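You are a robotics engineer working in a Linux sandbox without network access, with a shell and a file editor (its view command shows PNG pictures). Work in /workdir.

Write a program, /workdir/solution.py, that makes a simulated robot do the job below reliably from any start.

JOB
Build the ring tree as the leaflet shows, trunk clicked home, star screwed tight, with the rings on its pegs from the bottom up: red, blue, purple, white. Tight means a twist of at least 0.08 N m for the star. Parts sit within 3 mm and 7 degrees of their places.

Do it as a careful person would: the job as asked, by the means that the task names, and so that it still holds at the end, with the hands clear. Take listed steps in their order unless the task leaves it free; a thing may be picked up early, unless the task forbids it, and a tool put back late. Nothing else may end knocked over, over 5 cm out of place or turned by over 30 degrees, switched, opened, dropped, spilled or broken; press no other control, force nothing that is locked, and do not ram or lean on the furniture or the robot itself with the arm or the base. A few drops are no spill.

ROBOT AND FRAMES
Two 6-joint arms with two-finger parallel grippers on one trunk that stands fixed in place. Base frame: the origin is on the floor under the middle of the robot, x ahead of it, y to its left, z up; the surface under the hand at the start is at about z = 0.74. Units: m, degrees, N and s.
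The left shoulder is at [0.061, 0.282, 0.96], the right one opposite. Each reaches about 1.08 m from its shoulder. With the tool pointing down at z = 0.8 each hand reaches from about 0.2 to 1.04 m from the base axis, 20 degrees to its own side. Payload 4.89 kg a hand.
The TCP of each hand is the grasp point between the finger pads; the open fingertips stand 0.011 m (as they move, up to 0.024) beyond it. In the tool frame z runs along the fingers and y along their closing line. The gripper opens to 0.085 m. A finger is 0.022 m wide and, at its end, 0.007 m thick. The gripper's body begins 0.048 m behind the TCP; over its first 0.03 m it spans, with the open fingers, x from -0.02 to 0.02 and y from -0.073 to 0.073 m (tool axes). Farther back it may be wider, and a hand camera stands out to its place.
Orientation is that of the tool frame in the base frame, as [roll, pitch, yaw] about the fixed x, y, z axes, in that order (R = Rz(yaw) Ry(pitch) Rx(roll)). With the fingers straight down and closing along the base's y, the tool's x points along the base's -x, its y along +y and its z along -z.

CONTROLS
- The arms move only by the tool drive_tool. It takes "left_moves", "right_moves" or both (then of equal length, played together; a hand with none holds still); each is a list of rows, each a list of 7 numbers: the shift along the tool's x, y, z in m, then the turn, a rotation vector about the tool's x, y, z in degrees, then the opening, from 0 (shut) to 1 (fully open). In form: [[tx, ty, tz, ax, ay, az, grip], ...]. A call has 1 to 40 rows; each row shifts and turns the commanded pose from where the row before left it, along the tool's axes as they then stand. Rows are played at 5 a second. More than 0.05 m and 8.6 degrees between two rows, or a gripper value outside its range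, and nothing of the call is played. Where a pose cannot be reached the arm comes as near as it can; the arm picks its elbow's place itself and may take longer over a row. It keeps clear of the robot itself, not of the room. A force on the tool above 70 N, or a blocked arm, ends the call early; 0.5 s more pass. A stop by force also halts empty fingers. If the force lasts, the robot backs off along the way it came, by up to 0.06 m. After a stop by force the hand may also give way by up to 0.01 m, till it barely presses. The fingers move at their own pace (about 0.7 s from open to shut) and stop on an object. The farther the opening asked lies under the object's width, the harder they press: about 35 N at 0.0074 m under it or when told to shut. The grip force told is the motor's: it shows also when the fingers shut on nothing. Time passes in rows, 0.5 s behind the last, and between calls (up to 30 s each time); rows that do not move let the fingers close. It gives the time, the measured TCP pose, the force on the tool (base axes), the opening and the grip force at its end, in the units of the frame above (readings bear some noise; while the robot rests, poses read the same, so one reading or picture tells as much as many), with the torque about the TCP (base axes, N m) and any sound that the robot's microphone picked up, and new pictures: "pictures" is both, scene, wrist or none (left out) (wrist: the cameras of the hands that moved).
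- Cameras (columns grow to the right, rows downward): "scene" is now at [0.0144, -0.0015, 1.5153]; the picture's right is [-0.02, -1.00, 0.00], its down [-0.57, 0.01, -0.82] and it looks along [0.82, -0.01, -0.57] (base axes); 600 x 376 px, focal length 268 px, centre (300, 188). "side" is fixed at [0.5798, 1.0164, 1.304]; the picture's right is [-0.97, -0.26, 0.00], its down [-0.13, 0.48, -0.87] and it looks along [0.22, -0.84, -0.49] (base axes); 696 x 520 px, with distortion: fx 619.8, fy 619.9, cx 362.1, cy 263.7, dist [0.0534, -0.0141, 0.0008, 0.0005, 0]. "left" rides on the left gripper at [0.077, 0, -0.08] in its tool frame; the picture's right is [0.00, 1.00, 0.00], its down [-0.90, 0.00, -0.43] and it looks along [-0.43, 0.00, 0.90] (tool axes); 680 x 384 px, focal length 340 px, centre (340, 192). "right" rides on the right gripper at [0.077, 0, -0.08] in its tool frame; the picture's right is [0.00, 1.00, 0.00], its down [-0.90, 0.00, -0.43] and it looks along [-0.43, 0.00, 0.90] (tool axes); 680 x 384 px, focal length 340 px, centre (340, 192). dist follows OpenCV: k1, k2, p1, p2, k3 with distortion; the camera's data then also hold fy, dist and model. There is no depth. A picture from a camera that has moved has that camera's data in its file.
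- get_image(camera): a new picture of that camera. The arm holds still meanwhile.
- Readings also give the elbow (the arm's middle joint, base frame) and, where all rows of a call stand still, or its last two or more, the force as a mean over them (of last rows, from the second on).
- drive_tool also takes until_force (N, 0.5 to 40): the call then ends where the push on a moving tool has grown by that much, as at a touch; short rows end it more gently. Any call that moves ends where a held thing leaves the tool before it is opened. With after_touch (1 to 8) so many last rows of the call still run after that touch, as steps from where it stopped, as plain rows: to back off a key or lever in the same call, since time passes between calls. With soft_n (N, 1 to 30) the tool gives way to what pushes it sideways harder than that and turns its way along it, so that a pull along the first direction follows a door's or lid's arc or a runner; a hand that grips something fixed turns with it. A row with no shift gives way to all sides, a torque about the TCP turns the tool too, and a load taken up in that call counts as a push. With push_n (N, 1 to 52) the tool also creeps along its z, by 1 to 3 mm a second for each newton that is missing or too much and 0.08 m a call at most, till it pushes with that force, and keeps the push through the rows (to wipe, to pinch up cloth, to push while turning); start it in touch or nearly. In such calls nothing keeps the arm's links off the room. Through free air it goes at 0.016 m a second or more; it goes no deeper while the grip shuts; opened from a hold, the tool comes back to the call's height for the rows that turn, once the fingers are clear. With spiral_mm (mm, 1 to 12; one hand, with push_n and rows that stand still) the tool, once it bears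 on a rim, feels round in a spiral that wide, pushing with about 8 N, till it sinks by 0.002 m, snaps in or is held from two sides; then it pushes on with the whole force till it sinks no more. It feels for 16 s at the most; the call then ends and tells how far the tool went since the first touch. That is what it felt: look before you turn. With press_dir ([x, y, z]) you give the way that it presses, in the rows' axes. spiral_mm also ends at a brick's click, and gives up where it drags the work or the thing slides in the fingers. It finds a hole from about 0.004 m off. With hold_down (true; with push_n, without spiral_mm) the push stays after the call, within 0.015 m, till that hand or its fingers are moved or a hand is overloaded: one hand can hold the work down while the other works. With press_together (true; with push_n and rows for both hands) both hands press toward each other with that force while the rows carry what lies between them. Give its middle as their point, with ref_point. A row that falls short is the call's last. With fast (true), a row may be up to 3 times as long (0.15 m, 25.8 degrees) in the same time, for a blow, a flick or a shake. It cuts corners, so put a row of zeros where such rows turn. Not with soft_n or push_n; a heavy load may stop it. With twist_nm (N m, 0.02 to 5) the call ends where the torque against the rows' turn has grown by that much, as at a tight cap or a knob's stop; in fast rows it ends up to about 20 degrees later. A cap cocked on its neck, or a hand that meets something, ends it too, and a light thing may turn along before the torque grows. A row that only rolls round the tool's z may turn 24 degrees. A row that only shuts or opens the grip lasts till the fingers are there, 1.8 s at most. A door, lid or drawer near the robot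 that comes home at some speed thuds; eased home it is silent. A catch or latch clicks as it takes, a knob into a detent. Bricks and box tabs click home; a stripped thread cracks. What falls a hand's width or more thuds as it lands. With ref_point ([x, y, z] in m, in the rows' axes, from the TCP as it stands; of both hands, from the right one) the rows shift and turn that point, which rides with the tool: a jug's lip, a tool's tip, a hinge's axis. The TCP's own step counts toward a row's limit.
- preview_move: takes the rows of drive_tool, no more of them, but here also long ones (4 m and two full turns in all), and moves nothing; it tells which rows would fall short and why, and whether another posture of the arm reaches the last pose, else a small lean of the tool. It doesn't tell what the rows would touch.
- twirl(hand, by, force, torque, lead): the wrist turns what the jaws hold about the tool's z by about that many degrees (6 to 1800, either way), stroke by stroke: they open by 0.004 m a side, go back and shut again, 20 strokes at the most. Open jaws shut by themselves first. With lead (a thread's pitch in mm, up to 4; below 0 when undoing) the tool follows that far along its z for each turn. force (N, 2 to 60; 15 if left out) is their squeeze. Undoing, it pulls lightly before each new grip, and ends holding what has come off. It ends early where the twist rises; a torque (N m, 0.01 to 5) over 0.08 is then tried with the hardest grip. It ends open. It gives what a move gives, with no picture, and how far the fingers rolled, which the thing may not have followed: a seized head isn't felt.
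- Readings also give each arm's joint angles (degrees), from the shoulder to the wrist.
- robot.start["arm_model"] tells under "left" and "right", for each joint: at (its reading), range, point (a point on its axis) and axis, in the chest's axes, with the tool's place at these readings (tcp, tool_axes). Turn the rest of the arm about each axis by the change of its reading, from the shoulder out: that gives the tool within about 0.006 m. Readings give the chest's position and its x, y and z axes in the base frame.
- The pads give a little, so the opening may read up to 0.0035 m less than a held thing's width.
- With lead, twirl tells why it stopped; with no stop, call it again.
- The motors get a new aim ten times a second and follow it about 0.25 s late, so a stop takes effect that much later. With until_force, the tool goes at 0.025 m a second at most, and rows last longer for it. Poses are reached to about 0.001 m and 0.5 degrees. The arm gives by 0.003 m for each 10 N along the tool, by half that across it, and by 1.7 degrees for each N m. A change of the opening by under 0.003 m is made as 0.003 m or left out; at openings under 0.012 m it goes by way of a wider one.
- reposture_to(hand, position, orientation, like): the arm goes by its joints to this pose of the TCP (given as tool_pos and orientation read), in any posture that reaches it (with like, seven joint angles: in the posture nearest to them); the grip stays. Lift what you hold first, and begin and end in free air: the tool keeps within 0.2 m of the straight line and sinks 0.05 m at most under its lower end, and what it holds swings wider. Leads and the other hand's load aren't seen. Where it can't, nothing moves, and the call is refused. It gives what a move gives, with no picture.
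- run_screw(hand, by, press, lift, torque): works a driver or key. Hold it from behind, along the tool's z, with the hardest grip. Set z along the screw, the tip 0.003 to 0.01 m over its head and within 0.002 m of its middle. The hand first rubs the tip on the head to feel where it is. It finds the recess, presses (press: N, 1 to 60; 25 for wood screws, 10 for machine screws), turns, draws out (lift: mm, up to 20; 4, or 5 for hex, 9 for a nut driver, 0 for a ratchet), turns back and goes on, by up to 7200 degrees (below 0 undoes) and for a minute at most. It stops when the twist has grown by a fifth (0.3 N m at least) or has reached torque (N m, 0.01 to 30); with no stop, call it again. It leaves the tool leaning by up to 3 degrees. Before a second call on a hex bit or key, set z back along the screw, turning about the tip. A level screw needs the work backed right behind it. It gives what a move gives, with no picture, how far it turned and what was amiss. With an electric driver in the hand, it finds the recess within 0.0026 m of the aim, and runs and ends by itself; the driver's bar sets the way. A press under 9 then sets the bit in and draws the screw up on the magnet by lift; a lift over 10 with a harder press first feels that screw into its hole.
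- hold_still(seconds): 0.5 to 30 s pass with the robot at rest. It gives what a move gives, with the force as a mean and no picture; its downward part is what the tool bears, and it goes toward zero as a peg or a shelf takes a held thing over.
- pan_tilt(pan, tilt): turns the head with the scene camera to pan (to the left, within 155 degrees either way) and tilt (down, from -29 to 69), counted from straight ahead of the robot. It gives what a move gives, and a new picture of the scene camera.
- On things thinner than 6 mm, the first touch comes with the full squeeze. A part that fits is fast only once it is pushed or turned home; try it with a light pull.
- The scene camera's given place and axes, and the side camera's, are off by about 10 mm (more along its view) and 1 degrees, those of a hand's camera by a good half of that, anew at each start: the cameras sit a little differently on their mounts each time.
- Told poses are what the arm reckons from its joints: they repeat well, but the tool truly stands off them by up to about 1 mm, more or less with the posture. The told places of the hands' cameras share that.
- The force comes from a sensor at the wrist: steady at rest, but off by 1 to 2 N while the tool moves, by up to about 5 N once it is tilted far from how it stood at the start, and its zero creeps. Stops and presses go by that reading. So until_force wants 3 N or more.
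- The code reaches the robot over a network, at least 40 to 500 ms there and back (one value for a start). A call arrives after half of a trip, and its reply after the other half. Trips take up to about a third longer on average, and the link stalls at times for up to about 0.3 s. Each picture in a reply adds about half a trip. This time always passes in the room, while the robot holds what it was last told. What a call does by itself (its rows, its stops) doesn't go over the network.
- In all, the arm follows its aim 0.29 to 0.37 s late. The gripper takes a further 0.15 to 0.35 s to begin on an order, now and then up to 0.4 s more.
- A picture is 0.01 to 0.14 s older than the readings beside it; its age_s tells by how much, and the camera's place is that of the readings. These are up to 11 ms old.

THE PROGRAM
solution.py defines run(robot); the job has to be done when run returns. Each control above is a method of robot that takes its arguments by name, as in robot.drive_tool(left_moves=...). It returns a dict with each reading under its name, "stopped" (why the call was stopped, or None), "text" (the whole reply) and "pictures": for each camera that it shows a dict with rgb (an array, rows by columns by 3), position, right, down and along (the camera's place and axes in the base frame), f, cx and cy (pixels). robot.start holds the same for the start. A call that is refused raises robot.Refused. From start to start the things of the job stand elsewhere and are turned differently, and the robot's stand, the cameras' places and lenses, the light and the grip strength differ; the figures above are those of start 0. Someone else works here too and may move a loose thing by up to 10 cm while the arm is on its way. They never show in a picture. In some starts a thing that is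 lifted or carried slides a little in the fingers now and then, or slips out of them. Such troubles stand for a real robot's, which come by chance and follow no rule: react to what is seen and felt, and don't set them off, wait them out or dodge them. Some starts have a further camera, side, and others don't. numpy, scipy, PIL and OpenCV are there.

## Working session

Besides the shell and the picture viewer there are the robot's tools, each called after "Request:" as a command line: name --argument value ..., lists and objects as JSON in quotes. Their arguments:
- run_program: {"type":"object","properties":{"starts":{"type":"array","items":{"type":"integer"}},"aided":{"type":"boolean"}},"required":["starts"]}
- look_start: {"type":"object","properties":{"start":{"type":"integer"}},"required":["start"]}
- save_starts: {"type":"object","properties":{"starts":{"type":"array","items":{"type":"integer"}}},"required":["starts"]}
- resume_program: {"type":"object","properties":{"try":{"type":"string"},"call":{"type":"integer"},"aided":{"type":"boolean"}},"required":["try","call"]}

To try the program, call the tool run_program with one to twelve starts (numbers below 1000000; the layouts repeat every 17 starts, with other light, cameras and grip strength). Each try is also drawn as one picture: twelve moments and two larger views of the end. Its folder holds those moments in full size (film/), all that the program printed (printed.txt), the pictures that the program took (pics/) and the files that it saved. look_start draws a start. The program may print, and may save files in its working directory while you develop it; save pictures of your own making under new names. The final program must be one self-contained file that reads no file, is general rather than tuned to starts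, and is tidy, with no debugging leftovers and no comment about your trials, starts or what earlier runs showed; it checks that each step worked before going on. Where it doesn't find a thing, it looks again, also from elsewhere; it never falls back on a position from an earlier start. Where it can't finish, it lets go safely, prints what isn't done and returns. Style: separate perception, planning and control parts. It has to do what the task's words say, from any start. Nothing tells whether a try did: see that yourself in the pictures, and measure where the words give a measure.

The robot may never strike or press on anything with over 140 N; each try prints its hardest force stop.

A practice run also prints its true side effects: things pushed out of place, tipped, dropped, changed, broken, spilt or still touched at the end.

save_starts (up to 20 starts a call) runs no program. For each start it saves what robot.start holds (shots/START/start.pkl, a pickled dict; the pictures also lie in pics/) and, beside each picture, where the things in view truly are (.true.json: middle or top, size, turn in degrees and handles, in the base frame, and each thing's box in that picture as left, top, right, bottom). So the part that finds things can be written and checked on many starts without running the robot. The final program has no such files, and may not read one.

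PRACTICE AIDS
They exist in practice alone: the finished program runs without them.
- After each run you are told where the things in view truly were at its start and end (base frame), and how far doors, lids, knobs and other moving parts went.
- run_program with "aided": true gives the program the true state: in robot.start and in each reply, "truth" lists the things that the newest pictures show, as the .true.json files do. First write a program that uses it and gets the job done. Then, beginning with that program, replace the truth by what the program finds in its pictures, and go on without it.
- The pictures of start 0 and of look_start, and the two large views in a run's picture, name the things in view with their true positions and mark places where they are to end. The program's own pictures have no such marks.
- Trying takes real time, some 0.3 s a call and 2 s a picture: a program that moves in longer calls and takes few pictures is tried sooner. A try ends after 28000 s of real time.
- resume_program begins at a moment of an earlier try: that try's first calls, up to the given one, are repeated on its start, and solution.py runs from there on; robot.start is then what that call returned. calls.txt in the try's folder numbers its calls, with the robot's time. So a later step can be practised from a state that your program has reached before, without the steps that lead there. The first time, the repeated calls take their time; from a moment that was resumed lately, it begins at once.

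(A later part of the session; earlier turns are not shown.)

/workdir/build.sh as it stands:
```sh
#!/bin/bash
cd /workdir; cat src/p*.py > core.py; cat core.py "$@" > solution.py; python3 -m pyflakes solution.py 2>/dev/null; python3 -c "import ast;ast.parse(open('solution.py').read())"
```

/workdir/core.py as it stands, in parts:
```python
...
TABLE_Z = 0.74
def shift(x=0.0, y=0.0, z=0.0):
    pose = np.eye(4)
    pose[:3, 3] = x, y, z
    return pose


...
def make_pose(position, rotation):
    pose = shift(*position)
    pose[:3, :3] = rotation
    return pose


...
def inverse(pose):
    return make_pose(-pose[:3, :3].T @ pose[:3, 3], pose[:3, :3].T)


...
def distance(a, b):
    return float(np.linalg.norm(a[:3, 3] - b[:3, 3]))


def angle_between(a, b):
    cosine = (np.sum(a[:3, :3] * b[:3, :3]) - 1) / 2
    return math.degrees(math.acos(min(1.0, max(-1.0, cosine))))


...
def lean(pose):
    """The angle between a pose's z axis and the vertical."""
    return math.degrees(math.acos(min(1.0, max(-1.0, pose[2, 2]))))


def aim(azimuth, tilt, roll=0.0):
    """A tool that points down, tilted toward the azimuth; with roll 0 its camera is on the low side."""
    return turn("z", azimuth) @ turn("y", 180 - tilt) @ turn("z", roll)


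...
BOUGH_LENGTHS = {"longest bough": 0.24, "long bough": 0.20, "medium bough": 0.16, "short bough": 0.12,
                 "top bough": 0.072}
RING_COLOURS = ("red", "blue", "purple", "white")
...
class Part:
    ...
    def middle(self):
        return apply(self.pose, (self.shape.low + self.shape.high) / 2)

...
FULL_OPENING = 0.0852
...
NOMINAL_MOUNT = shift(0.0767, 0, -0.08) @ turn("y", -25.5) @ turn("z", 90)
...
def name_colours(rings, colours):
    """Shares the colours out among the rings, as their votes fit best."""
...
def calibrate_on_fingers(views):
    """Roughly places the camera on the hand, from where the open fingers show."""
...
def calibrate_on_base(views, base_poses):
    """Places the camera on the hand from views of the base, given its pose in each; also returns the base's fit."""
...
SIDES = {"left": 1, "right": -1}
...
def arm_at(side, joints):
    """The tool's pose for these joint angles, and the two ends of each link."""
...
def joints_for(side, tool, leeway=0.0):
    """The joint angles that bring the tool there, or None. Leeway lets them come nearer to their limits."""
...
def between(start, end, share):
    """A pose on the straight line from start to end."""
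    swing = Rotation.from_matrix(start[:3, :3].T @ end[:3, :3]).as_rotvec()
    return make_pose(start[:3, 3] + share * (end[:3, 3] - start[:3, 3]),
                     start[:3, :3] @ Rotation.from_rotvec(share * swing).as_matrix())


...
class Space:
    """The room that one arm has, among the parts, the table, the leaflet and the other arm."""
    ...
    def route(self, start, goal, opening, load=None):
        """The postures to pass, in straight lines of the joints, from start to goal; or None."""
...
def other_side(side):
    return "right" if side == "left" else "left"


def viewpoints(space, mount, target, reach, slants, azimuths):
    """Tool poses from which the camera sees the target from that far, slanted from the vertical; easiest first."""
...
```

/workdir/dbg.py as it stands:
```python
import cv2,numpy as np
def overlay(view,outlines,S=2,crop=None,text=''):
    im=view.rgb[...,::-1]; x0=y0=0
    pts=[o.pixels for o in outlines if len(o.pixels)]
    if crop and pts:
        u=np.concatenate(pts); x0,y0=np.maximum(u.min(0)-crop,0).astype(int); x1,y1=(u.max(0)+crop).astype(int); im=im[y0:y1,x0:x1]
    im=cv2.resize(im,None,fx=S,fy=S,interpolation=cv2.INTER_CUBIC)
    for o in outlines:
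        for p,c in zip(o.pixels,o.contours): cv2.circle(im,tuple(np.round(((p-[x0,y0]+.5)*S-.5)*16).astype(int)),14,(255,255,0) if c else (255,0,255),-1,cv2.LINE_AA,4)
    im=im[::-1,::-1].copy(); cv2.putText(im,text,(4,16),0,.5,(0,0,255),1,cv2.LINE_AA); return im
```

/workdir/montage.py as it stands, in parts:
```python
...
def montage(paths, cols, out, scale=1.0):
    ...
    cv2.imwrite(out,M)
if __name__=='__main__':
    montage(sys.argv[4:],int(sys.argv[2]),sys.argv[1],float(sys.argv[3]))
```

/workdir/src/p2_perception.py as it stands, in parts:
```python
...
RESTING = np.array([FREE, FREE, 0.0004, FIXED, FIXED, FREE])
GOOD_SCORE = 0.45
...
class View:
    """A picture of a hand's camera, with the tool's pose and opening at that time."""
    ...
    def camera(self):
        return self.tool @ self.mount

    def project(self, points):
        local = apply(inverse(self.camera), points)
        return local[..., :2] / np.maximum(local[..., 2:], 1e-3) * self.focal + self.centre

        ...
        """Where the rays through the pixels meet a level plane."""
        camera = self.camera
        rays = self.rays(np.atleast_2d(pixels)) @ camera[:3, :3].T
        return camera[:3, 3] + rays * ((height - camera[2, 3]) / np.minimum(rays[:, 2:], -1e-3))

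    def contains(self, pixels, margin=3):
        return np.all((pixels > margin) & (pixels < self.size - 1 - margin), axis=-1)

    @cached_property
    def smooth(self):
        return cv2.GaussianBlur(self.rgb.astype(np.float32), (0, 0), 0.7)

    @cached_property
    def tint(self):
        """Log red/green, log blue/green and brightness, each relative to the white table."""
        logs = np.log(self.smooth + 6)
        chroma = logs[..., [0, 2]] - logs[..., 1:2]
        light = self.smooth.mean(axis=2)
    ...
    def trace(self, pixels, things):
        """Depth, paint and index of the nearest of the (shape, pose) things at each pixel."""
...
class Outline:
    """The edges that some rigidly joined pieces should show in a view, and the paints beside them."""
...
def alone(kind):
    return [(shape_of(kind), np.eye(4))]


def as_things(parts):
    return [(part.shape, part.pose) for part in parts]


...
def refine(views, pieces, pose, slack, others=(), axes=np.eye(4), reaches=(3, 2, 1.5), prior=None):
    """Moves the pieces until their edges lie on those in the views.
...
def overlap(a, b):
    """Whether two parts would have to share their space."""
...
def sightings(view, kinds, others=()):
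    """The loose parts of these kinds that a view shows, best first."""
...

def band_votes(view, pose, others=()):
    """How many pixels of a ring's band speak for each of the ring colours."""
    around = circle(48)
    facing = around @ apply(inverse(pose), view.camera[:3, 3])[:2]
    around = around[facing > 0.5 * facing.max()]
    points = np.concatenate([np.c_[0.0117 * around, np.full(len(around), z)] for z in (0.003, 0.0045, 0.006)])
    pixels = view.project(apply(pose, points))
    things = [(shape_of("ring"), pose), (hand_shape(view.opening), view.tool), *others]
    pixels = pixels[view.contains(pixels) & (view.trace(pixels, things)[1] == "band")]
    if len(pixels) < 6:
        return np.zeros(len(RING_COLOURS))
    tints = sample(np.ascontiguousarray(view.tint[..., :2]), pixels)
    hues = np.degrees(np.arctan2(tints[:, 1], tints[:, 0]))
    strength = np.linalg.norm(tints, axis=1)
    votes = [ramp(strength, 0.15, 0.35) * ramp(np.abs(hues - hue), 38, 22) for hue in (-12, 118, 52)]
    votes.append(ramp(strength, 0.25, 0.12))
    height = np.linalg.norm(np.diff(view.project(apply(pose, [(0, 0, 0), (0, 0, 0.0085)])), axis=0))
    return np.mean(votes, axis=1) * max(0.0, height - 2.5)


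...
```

```bash
cd /workdir; cat > src/p5_control.py <<'E'


# ======================================================================================
# 4. Control
# ======================================================================================

class Trouble(Exception):
    """A step didn't work out."""


class Hand:
    """Moves one arm, and keeps track of where it was told to be."""

    MOST_ROWS = 40

    def __init__(self, robot, side):
        self.robot, self.side = robot, side
        self.reply = robot.start
        self.pose = self.measured_pose
        self.opening = self.width
        self.mount = NOMINAL_MOUNT

    @property
    def measured_pose(self):
        rotation = Rotation.from_euler("xyz", self.reply[self.side + "_orientation"], degrees=True)
        return make_pose(self.reply[self.side + "_tool_pos"], rotation.as_matrix())

    @property
    def width(self):
        return self.reply[self.side + "_width"]

    @property
    def force(self):
        return np.array(self.reply[self.side + "_ft_force"])

    @property
    def joints(self):
        return np.delete(self.reply[self.side + "_joint angles"], 2)

    def _play(self, poses, **options):
        """Drives the tool through the poses, one to a row; tells why it was stopped, if it was."""
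        for first in range(0, len(poses), self.MOST_ROWS):
            rows = []
            for pose in poses[first:first + self.MOST_ROWS]:
                step, self.pose = inverse(self.pose) @ pose, pose
                swing = Rotation.from_matrix(step[:3, :3]).as_rotvec(degrees=True)
                rows.append([*map(float, step[:3, 3]), *map(float, swing), min(1.0, self.opening / FULL_OPENING)])
            self.reply = self.robot.drive_tool(**{self.side + "_moves": rows}, **options)
            stopped = self.reply["stopped"]
            if not stopped and distance(self.pose, self.measured_pose) > 0.02:
                stopped = "the arm fell short"
            if stopped or "push_n" in options or "soft_n" in options:
                self.pose = self.measured_pose
            if stopped:
                return stopped
        return None

    @staticmethod
    def _eased(pose_at, stride):
        """Poses along a curve that start and end gently, with no row longer than the stride."""
        for count in itertools.count(1):
            poses = [pose_at(share * share * (3 - 2 * share)) for share in np.linspace(0, 1, count + 1)]
            if count > 2 and all(distance(a, b) < stride and angle_between(a, b) < 8 for a, b in zip(poses, poses[1:])):
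                return poses[1:]

    def travel(self, postures, stride=0.045):
        """Passes through the postures in free air."""
        poses = []
        for a, b in zip(postures, postures[1:]):
            poses += self._eased(lambda share: arm_at(self.side, a + share * (b - a))[0], stride)
        return self._play(poses + poses[-1:])

    def slide(self, goal, stride=0.02):
        """Goes in a straight line through free air."""
        start = self.pose
        return self._play(self._eased(lambda share: between(start, goal, share), stride) + [goal])

    def feel(self, goal, force, slow=0.0, **options):
        """Goes in a straight line until it meets that much force, at a crawl over the last stretch."""
        length = max(distance(self.pose, goal), 1e-4)
        slow = min(slow, length)
        marks = np.r_[np.linspace(0, length - slow, 1 + math.ceil((length - slow) / 0.01))[1:],
                      np.linspace(length - slow, length, 1 + math.ceil(slow / 0.0012))[1:]]
        return self._play([between(self.pose, goal, mark / length) for mark in marks], until_force=force, **options)

    def press(self, force, seconds=1.0, **options):
        """Pushes straight down with that force."""
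        down = [float(value) for value in -self.pose[2, :3]]
        return self._play([self.pose] * round(5 * seconds), push_n=force, press_dir=down, **options)

    def grip(self, opening):
        self.opening = max(0.0, opening)
        return self._play([self.pose] * 2)

    def twirl(self, degrees, **options):
        self.reply = self.robot.twirl(hand=self.side, by=degrees, **options)
        self.pose, self.opening = self.measured_pose, self.width
        return self.reply

    def look(self):
        picture = self.robot.get_image(camera=self.side)["pictures"][self.side]
        return View(picture, self.width, self.mount)

    def go_by(self, view, goal):
        """The pose to command so that the tool, which the view showed at rest, truly gets to the goal."""
        return goal @ inverse(view.tool) @ self.pose
E
python3 - <<'E'
s=open('/workdir/src/p2_perception.py').read()
s=s.replace('''def band_votes(''','''def confirm(views, part, others=()):
    """Fits a loose part to all the views that should show it, and scores it by them."""
    showing = [view for view in views if view.shows(part.middle)
               and Outline(view, alone(part.kind), part.pose, others, most=60).share > 0.55]
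    if not showing:
        return Part(part.kind, part.pose)
    fit = refine(showing, alone(part.kind), part.pose, RESTING, others)
    return Part(part.kind, fit.pose, fit.score * (1 - 0.3 / len(showing)))


def find_parts(views, wanted, known=()):
    """The loose parts that the views agree on; wanted tells how many there are of each kind."""
    others, candidates = as_things(known), []
    for part in sorted((part for view in views for part in sightings(view, wanted, others)), key=lambda p: -p.score):
        if not any(part.kind == other.kind and distance(part.pose, other.pose) < 0.008 for other in candidates):
            candidates.append(part)
    found = []
    confirmed = [confirm(views, part, others) for part in candidates]
    for part in sorted(confirmed, key=lambda part: (part.kind == "ring", -part.score)):
        room = sum(other.kind == part.kind for other in found) < wanted[part.kind]
        if room and part.score > 0.7 * GOOD_SCORE and not any(overlap(part, other) for other in [*found, *known]):
            found.append(part)
    for ring in (part for part in found if part.kind == "ring"):
        around = as_things(part for part in [*found, *known] if part is not ring)
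        ring.colour_votes = sum(band_votes(view, ring.pose, around) for view in views)
    return found


def band_votes(''')
s=s.replace('''    @cached_property
    def smooth(self):''','''    def shows(self, point):
        """Whether a point lies in the picture, near enough to make out a part there."""
        return bool(self.contains(self.project(point))) and np.linalg.norm(point - self.camera[:3, 3]) < 0.65

    @cached_property
    def smooth(self):''')
s=s.replace('''    pixels = pixels[view.contains(pixels) & (view.trace(pixels, things)[1] == "band")]
    if len(pixels) < 6:''','''    pixels = pixels[view.contains(pixels)]
    pixels = pixels[view.trace(pixels, things)[1] == "band"] if len(pixels) else pixels
    if len(pixels) < 6:''')
open('/workdir/src/p2_perception.py','w').write(s)
E
cat > dev_survey.py <<'E'


def run(robot):
    import pickle
    hands = {side: Hand(robot, side) for side in SIDES}
    log = []
    for side, lanes in (("left", (0.5, 0.24)), ("right", (0.02, -0.22))):
        hand = hands[side]
        space = Space(side, [], 0.98, hands[other_side(side)].joints, TABLE_Z + 0.1)
        for x, y, slant in ((0.64, lanes[0], 30), (0.88, lanes[0], 42), (0.88, lanes[1], 42), (0.64, lanes[1], 30)):
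            tools = viewpoints(space, hand.mount, (x, y, TABLE_Z), 0.37, [slant], [0])
            if not tools:
                print("no viewpoint", side, x, y); continue
            path = space.route(hand.joints, joints_for(side, tools[0]), hand.opening)
            stop = hand.travel(path)
            view = hand.look()
            print(side, x, y, len(path), stop, hand.reply["time_s"], (view.tool[:3, 3] - hand.pose[:3, 3]).round(4), round(angle_between(view.tool, hand.pose), 2))
            log.append((side, view.__dict__))
        hand.travel(space.route(hand.joints, joints_for(side, shift(0.45, 0.3 * SIDES[side], 1.08) @ aim(0, 0)), hand.opening))
    pickle.dump(log, open("views.pkl", "wb"))
E
./build.sh dev_survey.py; python3 - <<'E'
import sys; sys.path.insert(0,'/workdir')
from core import *
for side, lanes in (("left", (0.5, 0.24)), ("right", (0.02, -0.22))):
    o=other_side(side); space=Space(side,[],.98,joints_for(o,shift(0.57, 0.2 * SIDES[o], 1.05) @ aim(0, 0)),TABLE_Z+.1)
    for x, y, slant in ((0.64, lanes[0], 30), (0.88, lanes[0], 42), (0.88, lanes[1], 42), (0.64, lanes[1], 30)):
        t=viewpoints(space, NOMINAL_MOUNT, (x, y, TABLE_Z), 0.37, [slant], [0]); print(side,x,y,[(a[:3,3].round(2),round(lean(a)),joints_for(side,a).round()) for a in t])
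    print(joints_for(side, shift(0.45, 0.3 * SIDES[side], 1.08) @ aim(0, 0)))
E
```

```text
left 0.64 0.5 [(array([0.54, 0.5 , 0.99]), 176, array([-27.,  -1., 116., 119.,  88., -27.]))]
left 0.88 0.5 [(array([0.73, 0.5 , 0.96]), 163, array([-20.,  21.,  98., 135.,  84., -20.]))]
left 0.88 0.24 [(array([0.73, 0.24, 0.96]), 163, array([  4.,  24.,  95., 135.,  91.,   4.]))]
left 0.64 0.24 [(array([0.54, 0.24, 0.99]), 176, array([  6.,   3., 112., 119.,  90.,   6.]))]
[ -2.06871092 -14.07450207 111.43821133  97.36370927  90.
  -2.06871092]
right 0.64 0.02 [(array([0.48, 0.02, 0.95]), 125, array([  48.,   25.,  121.,  190.,  128., -148.]))]
right 0.88 0.02 [(array([0.73, 0.02, 0.96]), 163, array([ 26.,  38.,  70., 124.,  97.,  25.]))]
right 0.88 -0.22 [(array([ 0.73, -0.22,  0.96]), 163, array([  6.,  24.,  93., 134.,  92.,   6.]))]
right 0.64 -0.22 [(array([ 0.54, -0.22,  0.99]), 176, array([  8.,   4., 111., 119.,  91.,   8.]))]
[ -2.06871092 -14.07450207 111.43821133  97.36370927  90.
  -2.06871092]
```

```bash
cd /workdir; sed -i 's/shift(0.45, 0.3 \* SIDES\[side\], 1.08)/shift(0.42, 0.38 * SIDES[side], 1.08)/' dev_survey.py; ./build.sh dev_survey.py
```

```text
(no output)
```

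Request:
run_program --starts '[0,1,2,3,4,5]'

```text
start 0: the program ran to its end; ended at 25 s after 18 calls; force stops 0; side effects: none; picture: runs/005_start0/film.png
truly, at the start (base frame, m): tree base middle [0.78, 0.178, 0.765], turned -85.0 degrees; wooden bead middle [0.911, 0.078, 0.753], turned -81.0 degrees; longest bough middle [0.747, 0.473, 0.757], turned 63.0 degrees; red ring middle [0.845, -0.06, 0.745], turned 49.0 degrees; red ring middle [0.834, 0.014, 0.745], turned -19.0 degrees; wooden bead middle [0.741, -0.111, 0.753], turned -74.0 degrees; long bough middle [0.94, 0.244, 0.757], turned 62.0 degrees; blue ring middle [0.649, 0.047, 0.745], turned 132.0 degrees; blue ring middle [0.923, -0.11, 0.745], turned -24.0 degrees; wooden bead middle [0.657, 0.146, 0.753], turned 13.0 degrees; medium bough middle [0.607, 0.441, 0.757], turned -108.0 degrees; purple ring middle [0.593, 0.113, 0.745], turned 79.0 degrees; purple ring middle [0.701, -0.312, 0.745], turned -128.0 degrees; wooden bead middle [0.751, -0.041, 0.753], turned 137.0 degrees; short bough middle [0.892, 0.45, 0.757], turned 104.0 degrees; white ring middle [0.805, -0.112, 0.745], turned -6.0 degrees
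truly, at the end (base frame, m): tree base middle [0.78, 0.178, 0.765], turned -85.0 degrees; wooden bead middle [0.911, 0.078, 0.753], turned -81.0 degrees; longest bough middle [0.747, 0.473, 0.757], turned 63.0 degrees; red ring middle [0.845, -0.06, 0.745], turned 49.0 degrees; red ring middle [0.834, 0.014, 0.745], turned -19.0 degrees; wooden bead middle [0.741, -0.111, 0.753], turned -74.0 degrees; long bough middle [0.94, 0.244, 0.757], turned 62.0 degrees; blue ring middle [0.649, 0.047, 0.745], turned 132.0 degrees; blue ring middle [0.923, -0.11, 0.745], turned -24.0 degrees; wooden bead middle [0.657, 0.146, 0.753], turned 13.0 degrees; medium bough middle [0.607, 0.441, 0.757], turned -108.0 degrees; purple ring middle [0.593, 0.113, 0.745], turned 79.0 degrees; purple ring middle [0.701, -0.312, 0.745], turned -128.0 degrees; wooden bead middle [0.751, -0.041, 0.753], turned 137.0 degrees; short bough middle [0.892, 0.45, 0.757], turned 104.0 degrees; white ring middle [0.805, -0.112, 0.745], turned -6.0 degrees
left 0.64 0.5 2 None 2.5 [-0.0005  0.001  -0.0006] 0.22
left 0.88 0.5 2 None 5.0 [-0.0002  0.0007 -0.0007] 0.08
left 0.88 0.24 2 None 7.8 [-0.0004  0.0012 -0.0003] 0.22
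left 0.64 0.24 2 None 10.2 [ 0.0001  0.0006 -0.0003] 0.2
right 0.64 0.02 2 None 15.1 [0.0009 0.0002 0.0003] 0.23
right 0.88 0.02 2 None 17.6 [0.0009 0.0003 0.0005] 0.27
right 0.88 -0.22 2 None 20.4 [0.0013 0.     0.0001] 0.07
right 0.64 -0.22 2 None 22.8 [ 0.0008 -0.0002  0.0008] 0.13

start 1: the program ran to its end; ended at 28 s after 18 calls; force stops 0; side effects: none; picture: runs/005_start1/film.png
truly, at the start (base frame, m): tree base middle [0.764, 0.247, 0.765], turned 28.0 degrees; wooden bead middle [0.631, -0.054, 0.753], turned 154.0 degrees; longest bough middle [0.919, 0.395, 0.757], turned 77.0 degrees; red ring middle [0.881, 0.032, 0.745], turned -42.0 degrees; red ring middle [0.737, -0.129, 0.745], turned 146.0 degrees; wooden bead middle [0.905, 0.23, 0.753], turned -74.0 degrees; long bough middle [0.719, 0.548, 0.757], turned -9.0 degrees; blue ring middle [0.63, -0.171, 0.745], turned 123.0 degrees; blue ring middle [0.716, 0.044, 0.745], turned 167.0 degrees; wooden bead middle [0.942, 0.004, 0.753], turned 174.0 degrees; medium bough middle [0.553, 0.351, 0.757], turned -101.0 degrees; purple ring middle [0.747, -0.005, 0.745], turned 109.0 degrees; purple ring middle [0.749, -0.061, 0.745], turned -1.0 degrees; wooden bead middle [0.632, 0.106, 0.753], turned 52.0 degrees; short bough middle [0.726, 0.433, 0.757], turned 64.0 degrees; white ring middle [0.563, 0.228, 0.745], turned -35.0 degrees
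truly, at the end (base frame, m): tree base middle [0.764, 0.247, 0.765], turned 28.0 degrees; wooden bead middle [0.631, -0.054, 0.753], turned 154.0 degrees; longest bough middle [0.919, 0.395, 0.757], turned 77.0 degrees; red ring middle [0.881, 0.032, 0.745], turned -42.0 degrees; red ring middle [0.737, -0.129, 0.745], turned 146.0 degrees; wooden bead middle [0.905, 0.23, 0.753], turned -74.0 degrees; long bough middle [0.719, 0.548, 0.757], turned -9.0 degrees; blue ring middle [0.63, -0.171, 0.745], turned 123.0 degrees; blue ring middle [0.716, 0.044, 0.745], turned 167.0 degrees; wooden bead middle [0.942, 0.004, 0.753], turned 174.0 degrees; medium bough middle [0.553, 0.351, 0.757], turned -101.0 degrees; purple ring middle [0.747, -0.005, 0.745], turned 109.0 degrees; purple ring middle [0.749, -0.061, 0.745], turned -1.0 degrees; wooden bead middle [0.632, 0.106, 0.753], turned 52.0 degrees; short bough middle [0.726, 0.433, 0.757], turned 64.0 degrees; white ring middle [0.563, 0.228, 0.745], turned -35.0 degrees
left 0.64 0.5 2 None 2.4 [-0.0001 -0.0007 -0.0007] 0.32
left 0.88 0.5 2 None 5.2 [ 0.0003 -0.0007 -0.0007] 0.21
left 0.88 0.24 2 None 8.4 [ 0.0007 -0.0004 -0.0008] 0.14
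left 0.64 0.24 2 None 11.2 [ 0.     -0.0009 -0.    ] 0.2
right 0.64 0.02 2 None 16.3 [-0.0012 -0.0008  0.0008] 0.25
right 0.88 0.02 2 None 19.1 [-0.0012 -0.0009  0.0008] 0.22
right 0.88 -0.22 2 None 22.1 [-0.0014 -0.0008  0.0004] 0.1
right 0.64 -0.22 2 None 24.9 [-0.0007 -0.0007 -0.0002] 0.19

start 2: the program ran to its end; ended at 28 s after 18 calls; force stops 0; side effects: none; picture: runs/005_start2/film.png
truly, at the start (base frame, m): tree base middle [0.876, 0.196, 0.765], turned -117.0 degrees; wooden bead middle [0.642, 0.171, 0.753], turned 175.0 degrees; longest bough middle [0.7, 0.49, 0.757], turned -90.0 degrees; red ring middle [0.614, 0.045, 0.745], turned -154.0 degrees; red ring middle [0.587, 0.115, 0.745], turned -27.0 degrees; wooden bead middle [0.957, -0.035, 0.753], turned 109.0 degrees; long bough middle [0.898, 0.408, 0.757], turned -99.0 degrees; blue ring middle [0.809, -0.256, 0.745], turned -111.0 degrees; blue ring middle [0.691, 0.233, 0.745], turned 69.0 degrees; wooden bead middle [0.716, 0.004, 0.753], turned -118.0 degrees; medium bough middle [0.597, 0.549, 0.757], turned -45.0 degrees; purple ring middle [0.635, -0.126, 0.745], turned -36.0 degrees; purple ring middle [0.535, -0.196, 0.745], turned 4.0 degrees; wooden bead middle [0.697, 0.085, 0.753], turned -153.0 degrees; short bough middle [0.797, 0.399, 0.757], turned 76.0 degrees; white ring middle [0.918, 0.068, 0.745], turned 14.0 degrees
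truly, at the end (base frame, m): tree base middle [0.876, 0.196, 0.765], turned -117.0 degrees; wooden bead middle [0.642, 0.171, 0.753], turned 175.0 degrees; longest bough middle [0.7, 0.49, 0.757], turned -90.0 degrees; red ring middle [0.614, 0.045, 0.745], turned -154.0 degrees; red ring middle [0.587, 0.115, 0.745], turned -27.0 degrees; wooden bead middle [0.957, -0.035, 0.753], turned 109.0 degrees; long bough middle [0.898, 0.408, 0.757], turned -99.0 degrees; blue ring middle [0.809, -0.256, 0.745], turned -111.0 degrees; blue ring middle [0.691, 0.233, 0.745], turned 69.0 degrees; wooden bead middle [0.716, 0.004, 0.753], turned -118.0 degrees; medium bough middle [0.597, 0.549, 0.757], turned -45.0 degrees; purple ring middle [0.635, -0.126, 0.745], turned -36.0 degrees; purple ring middle [0.535, -0.196, 0.745], turned 4.0 degrees; wooden bead middle [0.697, 0.085, 0.753], turned -153.0 degrees; short bough middle [0.797, 0.399, 0.757], turned 76.0 degrees; white ring middle [0.918, 0.068, 0.745], turned 14.0 degrees
left 0.64 0.5 2 None 2.8 [ 0.0003 -0.0016 -0.0008] 0.22
left 0.88 0.5 2 None 5.4 [ 0.0003 -0.0013 -0.0014] 0.17
left 0.88 0.24 2 None 8.4 [ 0.     -0.001  -0.0008] 0.21
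left 0.64 0.24 2 None 11.1 [-0.     -0.001  -0.0006] 0.25
right 0.64 0.02 2 None 16.9 [-0.0013  0.0005  0.0005] 0.25
right 0.88 0.02 2 None 19.5 [-0.0023  0.0002  0.0004] 0.19
right 0.88 -0.22 2 None 22.5 [-0.0017 -0.0002  0.0008] 0.18
right 0.64 -0.22 2 None 25.1 [-0.002   0.      0.0004] 0.29

start 3: the program ran to its end; ended at 24 s after 18 calls; force stops 0; side effects: none; picture: runs/005_start3/film.png
truly, at the start (base frame, m): tree base middle [0.848, 0.237, 0.765], turned 137.0 degrees; wooden bead middle [0.715, 0.023, 0.753], turned -99.0 degrees; longest bough middle [0.63, 0.535, 0.757], turned 35.0 degrees; red ring middle [0.94, 0.02, 0.745], turned -104.0 degrees; red ring middle [0.697, 0.141, 0.745], turned -33.0 degrees; wooden bead middle [0.649, -0.155, 0.753], turned -52.0 degrees; long bough middle [0.793, 0.456, 0.757], turned -95.0 degrees; blue ring middle [0.81, -0.008, 0.745], turned -134.0 degrees; blue ring middle [0.917, 0.093, 0.745], turned 143.0 degrees; wooden bead middle [0.52, 0.127, 0.753], turned -24.0 degrees; medium bough middle [0.636, 0.312, 0.757], turned 104.0 degrees; purple ring middle [0.76, -0.07, 0.745], turned 60.0 degrees; purple ring middle [0.816, 0.102, 0.745], turned 122.0 degrees; wooden bead middle [0.793, 0.046, 0.753], turned -139.0 degrees; short bough middle [0.906, 0.552, 0.757], turned -60.0 degrees; white ring middle [0.708, 0.188, 0.745], turned 151.0 degrees
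truly, at the end (base frame, m): tree base middle [0.848, 0.237, 0.765], turned 137.0 degrees; wooden bead middle [0.715, 0.023, 0.753], turned -99.0 degrees; longest bough middle [0.63, 0.535, 0.757], turned 35.0 degrees; red ring middle [0.94, 0.02, 0.745], turned -104.0 degrees; red ring middle [0.697, 0.141, 0.745], turned -33.0 degrees; wooden bead middle [0.649, -0.155, 0.753], turned -52.0 degrees; long bough middle [0.793, 0.456, 0.757], turned -95.0 degrees; blue ring middle [0.81, -0.008, 0.745], turned -134.0 degrees; blue ring middle [0.917, 0.093, 0.745], turned 143.0 degrees; wooden bead middle [0.52, 0.127, 0.753], turned -24.0 degrees; medium bough middle [0.636, 0.312, 0.757], turned 104.0 degrees; purple ring middle [0.76, -0.07, 0.745], turned 60.0 degrees; purple ring middle [0.816, 0.102, 0.745], turned 122.0 degrees; wooden bead middle [0.793, 0.046, 0.753], turned -139.0 degrees; short bough middle [0.906, 0.552, 0.757], turned -60.0 degrees; white ring middle [0.708, 0.188, 0.745], turned 151.0 degrees
left 0.64 0.5 2 None 2.1 [-0.0014 -0.0006 -0.0011] 0.12
left 0.88 0.5 2 None 4.5 [-0.0007 -0.0011 -0.0013] 0.11
left 0.88 0.24 2 None 7.2 [-0.0007 -0.0005 -0.0009] 0.2
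left 0.64 0.24 2 None 9.6 [-0.0009 -0.0008 -0.0015] 0.15
right 0.64 0.02 2 None 14.1 [-0.0016  0.001   0.0002] 0.26
right 0.88 0.02 2 None 16.5 [-0.0016  0.0002  0.0002] 0.15
right 0.88 -0.22 2 None 19.1 [-0.0019  0.0008  0.0004] 0.13
right 0.64 -0.22 2 None 21.4 [-0.0015  0.0005  0.0004] 0.09

start 4: the program ran to its end; ended at 30 s after 18 calls; force stops 0; side effects: none; picture: runs/005_start4/film.png
truly, at the start (base frame, m): tree base middle [0.723, 0.181, 0.765], turned 136.0 degrees; wooden bead middle [0.74, -0.099, 0.753], turned -78.0 degrees; longest bough middle [0.687, 0.444, 0.757], turned -87.0 degrees; red ring middle [0.749, 0.003, 0.745], turned -75.0 degrees; red ring middle [0.836, 0.011, 0.745], turned 29.0 degrees; wooden bead middle [0.66, -0.089, 0.753], turned -126.0 degrees; long bough middle [0.917, 0.48, 0.757], turned 90.0 degrees; blue ring middle [0.887, 0.03, 0.745], turned 130.0 degrees; blue ring middle [0.948, -0.081, 0.745], turned 17.0 degrees; wooden bead middle [0.909, -0.2, 0.753], turned -102.0 degrees; medium bough middle [0.565, 0.189, 0.757], turned 105.0 degrees; purple ring middle [0.585, 0.073, 0.745], turned 87.0 degrees; purple ring middle [0.671, -0.25, 0.745], turned -160.0 degrees; wooden bead middle [0.592, -0.119, 0.753], turned 82.0 degrees; short bough middle [0.784, 0.466, 0.757], turned -82.0 degrees; white ring middle [0.923, 0.143, 0.745], turned 175.0 degrees
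truly, at the end (base frame, m): tree base middle [0.723, 0.181, 0.765], turned 136.0 degrees; wooden bead middle [0.74, -0.099, 0.753], turned -78.0 degrees; longest bough middle [0.687, 0.444, 0.757], turned -87.0 degrees; red ring middle [0.749, 0.003, 0.745], turned -75.0 degrees; red ring middle [0.836, 0.011, 0.745], turned 29.0 degrees; wooden bead middle [0.66, -0.089, 0.753], turned -126.0 degrees; long bough middle [0.917, 0.48, 0.757], turned 90.0 degrees; blue ring middle [0.887, 0.03, 0.745], turned 130.0 degrees; blue ring middle [0.948, -0.081, 0.745], turned 17.0 degrees; wooden bead middle [0.909, -0.2, 0.753], turned -102.0 degrees; medium bough middle [0.565, 0.189, 0.757], turned 105.0 degrees; purple ring middle [0.585, 0.073, 0.745], turned 87.0 degrees; purple ring middle [0.671, -0.25, 0.745], turned -160.0 degrees; wooden bead middle [0.592, -0.119, 0.753], turned 82.0 degrees; short bough middle [0.784, 0.466, 0.757], turned -82.0 degrees; white ring middle [0.923, 0.143, 0.745], turned 175.0 degrees
left 0.64 0.5 2 None 2.6 [ 0.0005  0.0004 -0.0004] 0.37
left 0.88 0.5 2 None 5.4 [ 0.0004 -0.0003 -0.0003] 0.16
left 0.88 0.24 2 None 8.7 [ 0.0006 -0.     -0.0006] 0.2
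left 0.64 0.24 2 None 11.5 [ 0.0007  0.0003 -0.0007] 0.27
right 0.64 0.02 2 None 17.6 [-0.0002 -0.0012  0.0004] 0.3
right 0.88 0.02 2 None 20.4 [-0.0005 -0.001   0.0008] 0.24
right 0.88 -0.22 2 None 23.6 [ 0.0005 -0.0011  0.0003] 0.25
right 0.64 -0.22 2 None 26.4 [-0.0001 -0.001  -0.0003] 0.12

start 5: the program ran to its end; ended at 27 s after 18 calls; force stops 0; side effects: none; picture: runs/005_start5/film.png
truly, at the start (base frame, m): tree base middle [0.762, 0.246, 0.765], turned 111.0 degrees; wooden bead middle [0.801, 0.017, 0.753], turned 103.0 degrees; longest bough middle [0.693, 0.511, 0.757], turned -89.0 degrees; red ring middle [0.66, 0.118, 0.745], turned 84.0 degrees; red ring middle [0.629, 0.178, 0.745], turned 27.0 degrees; wooden bead middle [0.572, 0.187, 0.753], turned 130.0 degrees; long bough middle [0.945, 0.408, 0.757], turned -101.0 degrees; blue ring middle [0.626, -0.234, 0.745], turned -93.0 degrees; blue ring middle [0.932, 0.133, 0.745], turned 26.0 degrees; wooden bead middle [0.613, -0.014, 0.753], turned 167.0 degrees; medium bough middle [0.599, 0.341, 0.757], turned -118.0 degrees; purple ring middle [0.827, -0.069, 0.745], turned -92.0 degrees; purple ring middle [0.617, 0.035, 0.745], turned 127.0 degrees; wooden bead middle [0.729, 0.068, 0.753], turned -142.0 degrees; short bough middle [0.747, 0.461, 0.757], turned -86.0 degrees; white ring middle [0.851, -0.019, 0.745], turned 111.0 degrees
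truly, at the end (base frame, m): tree base middle [0.762, 0.246, 0.765], turned 111.0 degrees; wooden bead middle [0.801, 0.017, 0.753], turned 103.0 degrees; longest bough middle [0.693, 0.511, 0.757], turned -89.0 degrees; red ring middle [0.66, 0.118, 0.745], turned 84.0 degrees; red ring middle [0.629, 0.178, 0.745], turned 27.0 degrees; wooden bead middle [0.572, 0.187, 0.753], turned 130.0 degrees; long bough middle [0.945, 0.408, 0.757], turned -101.0 degrees; blue ring middle [0.626, -0.234, 0.745], turned -93.0 degrees; blue ring middle [0.932, 0.133, 0.745], turned 26.0 degrees; wooden bead middle [0.613, -0.014, 0.753], turned 167.0 degrees; medium bough middle [0.599, 0.341, 0.757], turned -118.0 degrees; purple ring middle [0.827, -0.069, 0.745], turned -92.0 degrees; purple ring middle [0.617, 0.035, 0.745], turned 127.0 degrees; wooden bead middle [0.729, 0.068, 0.753], turned -142.0 degrees; short bough middle [0.747, 0.461, 0.757], turned -86.0 degrees; white ring middle [0.851, -0.019, 0.745], turned 111.0 degrees
left 0.64 0.5 2 None 2.6 [-0.0012  0.0007 -0.0007] 0.32
left 0.88 0.5 2 None 5.3 [-0.0012  0.0002 -0.0011] 0.14
left 0.88 0.24 2 None 8.4 [-0.0014  0.0008 -0.0008] 0.2
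left 0.64 0.24 2 None 11.1 [-0.0013  0.0002 -0.0009] 0.11
right 0.64 0.02 2 None 15.9 [0.0013 0.0014 0.0008] 0.24
right 0.88 0.02 2 None 18.6 [0.0009 0.0013 0.0007] 0.09
right 0.88 -0.22 2 None 21.7 [0.0009 0.0007 0.0006] 0.06
right 0.64 -0.22 2 None 24.4 [0.0007 0.0007 0.0007] 0.13
```

```bash
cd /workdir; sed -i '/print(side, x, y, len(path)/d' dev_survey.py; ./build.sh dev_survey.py
cat > t5.py <<'E'
import pickle,time,sys,glob,json
from core import *
from dbg import *; from montage import montage
np.set_printoptions(precision=4,suppress=True,linewidth=160)
def load(d):
    out={'left':[],'right':[]}
    for s,dd in pickle.load(open(d+'/views.pkl','rb')):
        v=View.__new__(View); v.__dict__.update(dd); out[s].append(v)
    return out
def truth(k):
    T={}
    for f in glob.glob(f'shots/{k}/pics/*.true.json'):
        j=json.load(open(f)); j=j['things'] if isinstance(j,dict) else j
        for t in j: T[(t['name'],tuple(np.round(t.get('middle',t.get('top')),3)))]=np.array(t.get('middle',t.get('top')))
    return T
WANT={'base':1,'trunk':1,'bead':5,'ring':8,'star':1,**{k:1 for k in BOUGH_LENGTHS}}
if __name__=='__main__':
  for d in sys.argv[1:]:
    k=int(d.split('start')[1])%17; V=load(d); t=time.time(); note=''
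    for s,vs in V.items():
        calibrate_on_fingers(vs)
        seen=[(v,f[0].pose) for v in vs for f in [sightings(v,['base'])] if f]
        if seen:
            m,fit=calibrate_on_base(*map(list,zip(*seen)))
            for v in vs: v.mount=m
        note+=f' {s}:{len(seen)}'
    views=V['left']+V['right']; t1=time.time()-t
    parts=find_parts(views,WANT); rings=[p for p in parts if p.kind=='ring']; name_colours(rings,RING_COLOURS*2)
    miss={k2:n-sum(p.kind==k2 for p in parts) for k2,n in WANT.items()}
    errs=[]
    for (n,_),m in truth(k).items():
        p=min(parts,key=lambda p:np.linalg.norm(p.middle[:2]-m[:2])); e=np.linalg.norm(p.middle[:2]-m[:2]); errs.append(e)
        if e>.003 or p.name not in n: print('  BAD',n,m,p.name,p.middle,p.colour_votes)
    print(d,note,'t %.1f %.1f'%(t1,time.time()-t),'missing',{a:b for a,b in miss.items() if b},'maxerr %.4f'%max(errs),'low',[(p.kind,round(p.score,2)) for p in sorted(parts,key=lambda p:p.score)[:3]],'margin',sorted(round(r.colour_votes[RING_COLOURS.index(r.colour)]/(r.colour_votes.sum()+1),2).item() for r in rings)[:3])
    pickle.dump([(p.kind,p.pose,p.colour) for p in parts],open(f'v/layout{k}.pkl','wb'))
    montage([overlay(v,[Outline(v,alone(p.kind),p.pose) for p in parts],1.4) for v in views],2,f'v/s{k}.png')
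E
python3 t5.py runs/005_start*
```

```text
Traceback (most recent call last):
  File "/workdir/t5.py", line 31, in <module>
    for (n,_),m in truth(k).items():
                   ~~~~~^^^
  File "/workdir/t5.py", line 14, in truth
    for t in j: T[(t['name'],tuple(np.round(t.get('middle',t.get('top')),3)))]=np.array(t.get('middle',t.get('top')))
                                   ~~~~~~~~^^^^^^^^^^^^^^^^^^^^^^^^^^^^^^^^
TypeError: unsupported operand type(s) for *: 'NoneType' and 'float'
```

Request:
run_program --starts '[7,9,12,14,15]'

```text
start 7: the program ran to its end; ended at 25 s after 18 calls; force stops 0; side effects: none; picture: runs/006_start7/film.png
truly, at the start (base frame, m): tree base middle [0.943, -0.006, 0.765], turned 94.0 degrees; wooden bead middle [0.591, 0.385, 0.753], turned -177.0 degrees; longest bough middle [0.741, 0.532, 0.757], turned -99.0 degrees; red ring middle [0.773, 0.202, 0.745], turned 151.0 degrees; red ring middle [0.814, 0.151, 0.745], turned 149.0 degrees; wooden bead middle [0.785, 0.05, 0.753], turned 126.0 degrees; long bough middle [0.902, 0.535, 0.757], turned 85.0 degrees; blue ring middle [0.832, -0.143, 0.745], turned 151.0 degrees; blue ring middle [0.915, 0.308, 0.745], turned 72.0 degrees; wooden bead middle [0.644, 0.191, 0.753], turned 49.0 degrees; medium bough middle [0.784, 0.326, 0.757], turned 32.0 degrees; purple ring middle [0.655, 0.354, 0.745], turned 122.0 degrees; purple ring middle [0.619, -0.182, 0.745], turned 17.0 degrees; wooden bead middle [0.703, 0.198, 0.753], turned -106.0 degrees; short bough middle [0.82, 0.584, 0.757], turned -76.0 degrees; white ring middle [0.971, 0.378, 0.745], turned -101.0 degrees
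truly, at the end (base frame, m): tree base middle [0.943, -0.006, 0.765], turned 94.0 degrees; wooden bead middle [0.591, 0.385, 0.753], turned -177.0 degrees; longest bough middle [0.741, 0.532, 0.757], turned -99.0 degrees; red ring middle [0.773, 0.202, 0.745], turned 151.0 degrees; red ring middle [0.814, 0.151, 0.745], turned 149.0 degrees; wooden bead middle [0.785, 0.05, 0.753], turned 126.0 degrees; long bough middle [0.902, 0.535, 0.757], turned 85.0 degrees; blue ring middle [0.832, -0.143, 0.745], turned 151.0 degrees; blue ring middle [0.915, 0.308, 0.745], turned 72.0 degrees; wooden bead middle [0.644, 0.191, 0.753], turned 49.0 degrees; medium bough middle [0.784, 0.326, 0.757], turned 32.0 degrees; purple ring middle [0.655, 0.354, 0.745], turned 122.0 degrees; purple ring middle [0.619, -0.182, 0.745], turned 17.0 degrees; wooden bead middle [0.703, 0.198, 0.753], turned -106.0 degrees; short bough middle [0.82, 0.584, 0.757], turned -76.0 degrees; white ring middle [0.971, 0.378, 0.745], turned -101.0 degrees

start 9: the program ran to its end; ended at 27 s after 18 calls; force stops 0; side effects: none; picture: runs/006_start9/film.png
truly, at the start (base frame, m): tree base middle [0.656, 0.22, 0.765], turned -158.0 degrees; wooden bead middle [0.889, 0.307, 0.753], turned -17.0 degrees; longest bough middle [1.013, 0.524, 0.757], turned -94.0 degrees; red ring middle [0.743, -0.041, 0.745], turned 10.0 degrees; red ring middle [0.919, -0.128, 0.745], turned 18.0 degrees; wooden bead middle [0.936, 0.068, 0.753], turned 142.0 degrees; long bough middle [0.947, 0.392, 0.757], turned -88.0 degrees; blue ring middle [0.807, 0.054, 0.745], turned -175.0 degrees; blue ring middle [0.833, 0.198, 0.745], turned -111.0 degrees; wooden bead middle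 [0.989, 0.043, 0.753], turned 180.0 degrees; medium bough middle [0.82, 0.546, 0.757], turned -28.0 degrees; purple ring middle [0.979, 0.142, 0.745], turned 161.0 degrees; purple ring middle [0.82, 0.13, 0.745], turned 163.0 degrees; wooden bead middle [0.914, -0.053, 0.753], turned 34.0 degrees; short bough middle [0.663, 0.404, 0.757], turned -57.0 degrees; white ring middle [0.882, 0.069, 0.745], turned 138.0 degrees
truly, at the end (base frame, m): tree base middle [0.656, 0.22, 0.765], turned -158.0 degrees; wooden bead middle [0.889, 0.307, 0.753], turned -17.0 degrees; longest bough middle [1.013, 0.524, 0.757], turned -94.0 degrees; red ring middle [0.743, -0.041, 0.745], turned 10.0 degrees; red ring middle [0.919, -0.128, 0.745], turned 18.0 degrees; wooden bead middle [0.936, 0.068, 0.753], turned 142.0 degrees; long bough middle [0.947, 0.392, 0.757], turned -88.0 degrees; blue ring middle [0.807, 0.054, 0.745], turned -175.0 degrees; blue ring middle [0.833, 0.198, 0.745], turned -111.0 degrees; wooden bead middle [0.989, 0.043, 0.753], turned 180.0 degrees; medium bough middle [0.82, 0.546, 0.757], turned -28.0 degrees; purple ring middle [0.979, 0.142, 0.745], turned 161.0 degrees; purple ring middle [0.82, 0.13, 0.745], turned 163.0 degrees; wooden bead middle [0.914, -0.053, 0.753], turned 34.0 degrees; short bough middle [0.663, 0.404, 0.757], turned -57.0 degrees; white ring middle [0.882, 0.069, 0.745], turned 138.0 degrees

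start 12: the program ran to its end; ended at 33 s after 18 calls; force stops 0; side effects: none; picture: runs/006_start12/film.png
truly, at the start (base frame, m): tree base middle [0.904, 0.14, 0.765], turned 29.0 degrees; wooden bead middle [0.581, 0.016, 0.753], turned -122.0 degrees; longest bough middle [0.752, 0.508, 0.757], turned -124.0 degrees; red ring middle [0.717, -0.09, 0.745], turned 98.0 degrees; red ring middle [0.863, 0.004, 0.745], turned -156.0 degrees; wooden bead middle [0.685, 0.188, 0.753], turned 167.0 degrees; long bough middle [0.88, 0.408, 0.757], turned 100.0 degrees; blue ring middle [0.798, -0.266, 0.745], turned 77.0 degrees; blue ring middle [0.808, -0.005, 0.745], turned -148.0 degrees; wooden bead middle [0.71, -0.149, 0.753], turned -127.0 degrees; medium bough middle [0.717, 0.318, 0.757], turned 38.0 degrees; purple ring middle [1.005, -0.11, 0.745], turned 161.0 degrees; purple ring middle [0.708, -0.246, 0.745], turned 53.0 degrees; wooden bead middle [0.569, 0.202, 0.753], turned -110.0 degrees; short bough middle [0.966, 0.423, 0.757], turned 73.0 degrees; white ring middle [0.955, -0.101, 0.745], turned 162.0 degrees
truly, at the end (base frame, m): tree base middle [0.904, 0.14, 0.765], turned 29.0 degrees; wooden bead middle [0.581, 0.016, 0.753], turned -122.0 degrees; longest bough middle [0.752, 0.508, 0.757], turned -124.0 degrees; red ring middle [0.717, -0.09, 0.745], turned 98.0 degrees; red ring middle [0.863, 0.004, 0.745], turned -156.0 degrees; wooden bead middle [0.685, 0.188, 0.753], turned 167.0 degrees; long bough middle [0.88, 0.408, 0.757], turned 100.0 degrees; blue ring middle [0.798, -0.266, 0.745], turned 77.0 degrees; blue ring middle [0.808, -0.005, 0.745], turned -148.0 degrees; wooden bead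 middle [0.71, -0.149, 0.753], turned -127.0 degrees; medium bough middle [0.717, 0.318, 0.757], turned 38.0 degrees; purple ring middle [1.005, -0.11, 0.745], turned 161.0 degrees; purple ring middle [0.708, -0.246, 0.745], turned 53.0 degrees; wooden bead middle [0.569, 0.202, 0.753], turned -110.0 degrees; short bough middle [0.966, 0.423, 0.757], turned 73.0 degrees; white ring middle [0.955, -0.101, 0.745], turned 162.0 degrees

start 14: the program ran to its end; ended at 30 s after 18 calls; force stops 0; side effects: none; picture: runs/006_start14/film.png
truly, at the start (base frame, m): tree base middle [0.902, 0.104, 0.765], turned 87.0 degrees; wooden bead middle [0.608, 0.118, 0.753], turned 69.0 degrees; longest bough middle [0.766, 0.423, 0.757], turned 95.0 degrees; red ring middle [0.704, -0.231, 0.745], turned 69.0 degrees; red ring middle [0.883, -0.247, 0.745], turned 60.0 degrees; wooden bead middle [0.8, 0.257, 0.753], turned 29.0 degrees; long bough middle [0.938, 0.311, 0.757], turned -108.0 degrees; blue ring middle [0.702, 0.048, 0.745], turned 22.0 degrees; blue ring middle [0.824, -0.115, 0.745], turned -152.0 degrees; wooden bead middle [0.723, -0.154, 0.753], turned 110.0 degrees; medium bough middle [0.623, 0.271, 0.757], turned 84.0 degrees; purple ring middle [0.724, 0.1, 0.745], turned 81.0 degrees; purple ring middle [0.96, -0.087, 0.745], turned -12.0 degrees; wooden bead middle [0.658, 0.103, 0.753], turned 2.0 degrees; short bough middle [0.845, 0.358, 0.757], turned -74.0 degrees; white ring middle [0.798, 0.019, 0.745], turned 80.0 degrees
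truly, at the end (base frame, m): tree base middle [0.902, 0.104, 0.765], turned 87.0 degrees; wooden bead middle [0.608, 0.118, 0.753], turned 69.0 degrees; longest bough middle [0.766, 0.423, 0.757], turned 95.0 degrees; red ring middle [0.704, -0.231, 0.745], turned 69.0 degrees; red ring middle [0.883, -0.247, 0.745], turned 60.0 degrees; wooden bead middle [0.8, 0.257, 0.753], turned 29.0 degrees; long bough middle [0.938, 0.311, 0.757], turned -108.0 degrees; blue ring middle [0.702, 0.048, 0.745], turned 22.0 degrees; blue ring middle [0.824, -0.115, 0.745], turned -152.0 degrees; wooden bead middle [0.723, -0.154, 0.753], turned 110.0 degrees; medium bough middle [0.623, 0.271, 0.757], turned 84.0 degrees; purple ring middle [0.724, 0.1, 0.745], turned 81.0 degrees; purple ring middle [0.96, -0.087, 0.745], turned -12.0 degrees; wooden bead middle [0.658, 0.103, 0.753], turned 2.0 degrees; short bough middle [0.845, 0.358, 0.757], turned -74.0 degrees; white ring middle [0.798, 0.019, 0.745], turned 80.0 degrees

start 15: the program ran to its end; ended at 30 s after 18 calls; force stops 0; side effects: none; picture: runs/006_start15/film.png
truly, at the start (base frame, m): tree base middle [0.84, 0.214, 0.765], turned 168.0 degrees; wooden bead middle [0.818, 0.358, 0.753], turned 23.0 degrees; longest bough middle [0.787, 0.576, 0.757], turned -112.0 degrees; red ring middle [0.993, 0.261, 0.745], turned -171.0 degrees; red ring middle [0.861, 0.079, 0.745], turned 133.0 degrees; wooden bead middle [0.629, 0.111, 0.753], turned 49.0 degrees; long bough middle [1.031, 0.57, 0.757], turned -45.0 degrees; blue ring middle [0.797, -0.258, 0.745], turned -146.0 degrees; blue ring middle [0.698, 0.12, 0.745], turned 146.0 degrees; wooden bead middle [0.796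, 0.063, 0.753], turned 152.0 degrees; medium bough middle [0.607, 0.397, 0.757], turned 71.0 degrees; purple ring middle [0.624, 0.058, 0.745], turned 6.0 degrees; purple ring middle [0.901, -0.069, 0.745], turned 154.0 degrees; wooden bead middle [0.965, 0.003, 0.753], turned -127.0 degrees; short bough middle [0.953, 0.353, 0.757], turned -173.0 degrees; white ring middle [0.662, 0.287, 0.745], turned -6.0 degrees
truly, at the end (base frame, m): tree base middle [0.84, 0.214, 0.765], turned 168.0 degrees; wooden bead middle [0.818, 0.358, 0.753], turned 23.0 degrees; longest bough middle [0.787, 0.576, 0.757], turned -112.0 degrees; red ring middle [0.993, 0.261, 0.745], turned -171.0 degrees; red ring middle [0.861, 0.079, 0.745], turned 133.0 degrees; wooden bead middle [0.629, 0.111, 0.753], turned 49.0 degrees; long bough middle [1.031, 0.57, 0.757], turned -45.0 degrees; blue ring middle [0.797, -0.258, 0.745], turned -146.0 degrees; blue ring middle [0.698, 0.12, 0.745], turned 146.0 degrees; wooden bead middle [0.796, 0.063, 0.753], turned 152.0 degrees; medium bough middle [0.607, 0.397, 0.757], turned 71.0 degrees; purple ring middle [0.624, 0.058, 0.745], turned 6.0 degrees; purple ring middle [0.901, -0.069, 0.745], turned 154.0 degrees; wooden bead middle [0.965, 0.003, 0.753], turned -127.0 degrees; short bough middle [0.953, 0.353, 0.757], turned -173.0 degrees; white ring middle [0.662, 0.287, 0.745], turned -6.0 degrees
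```

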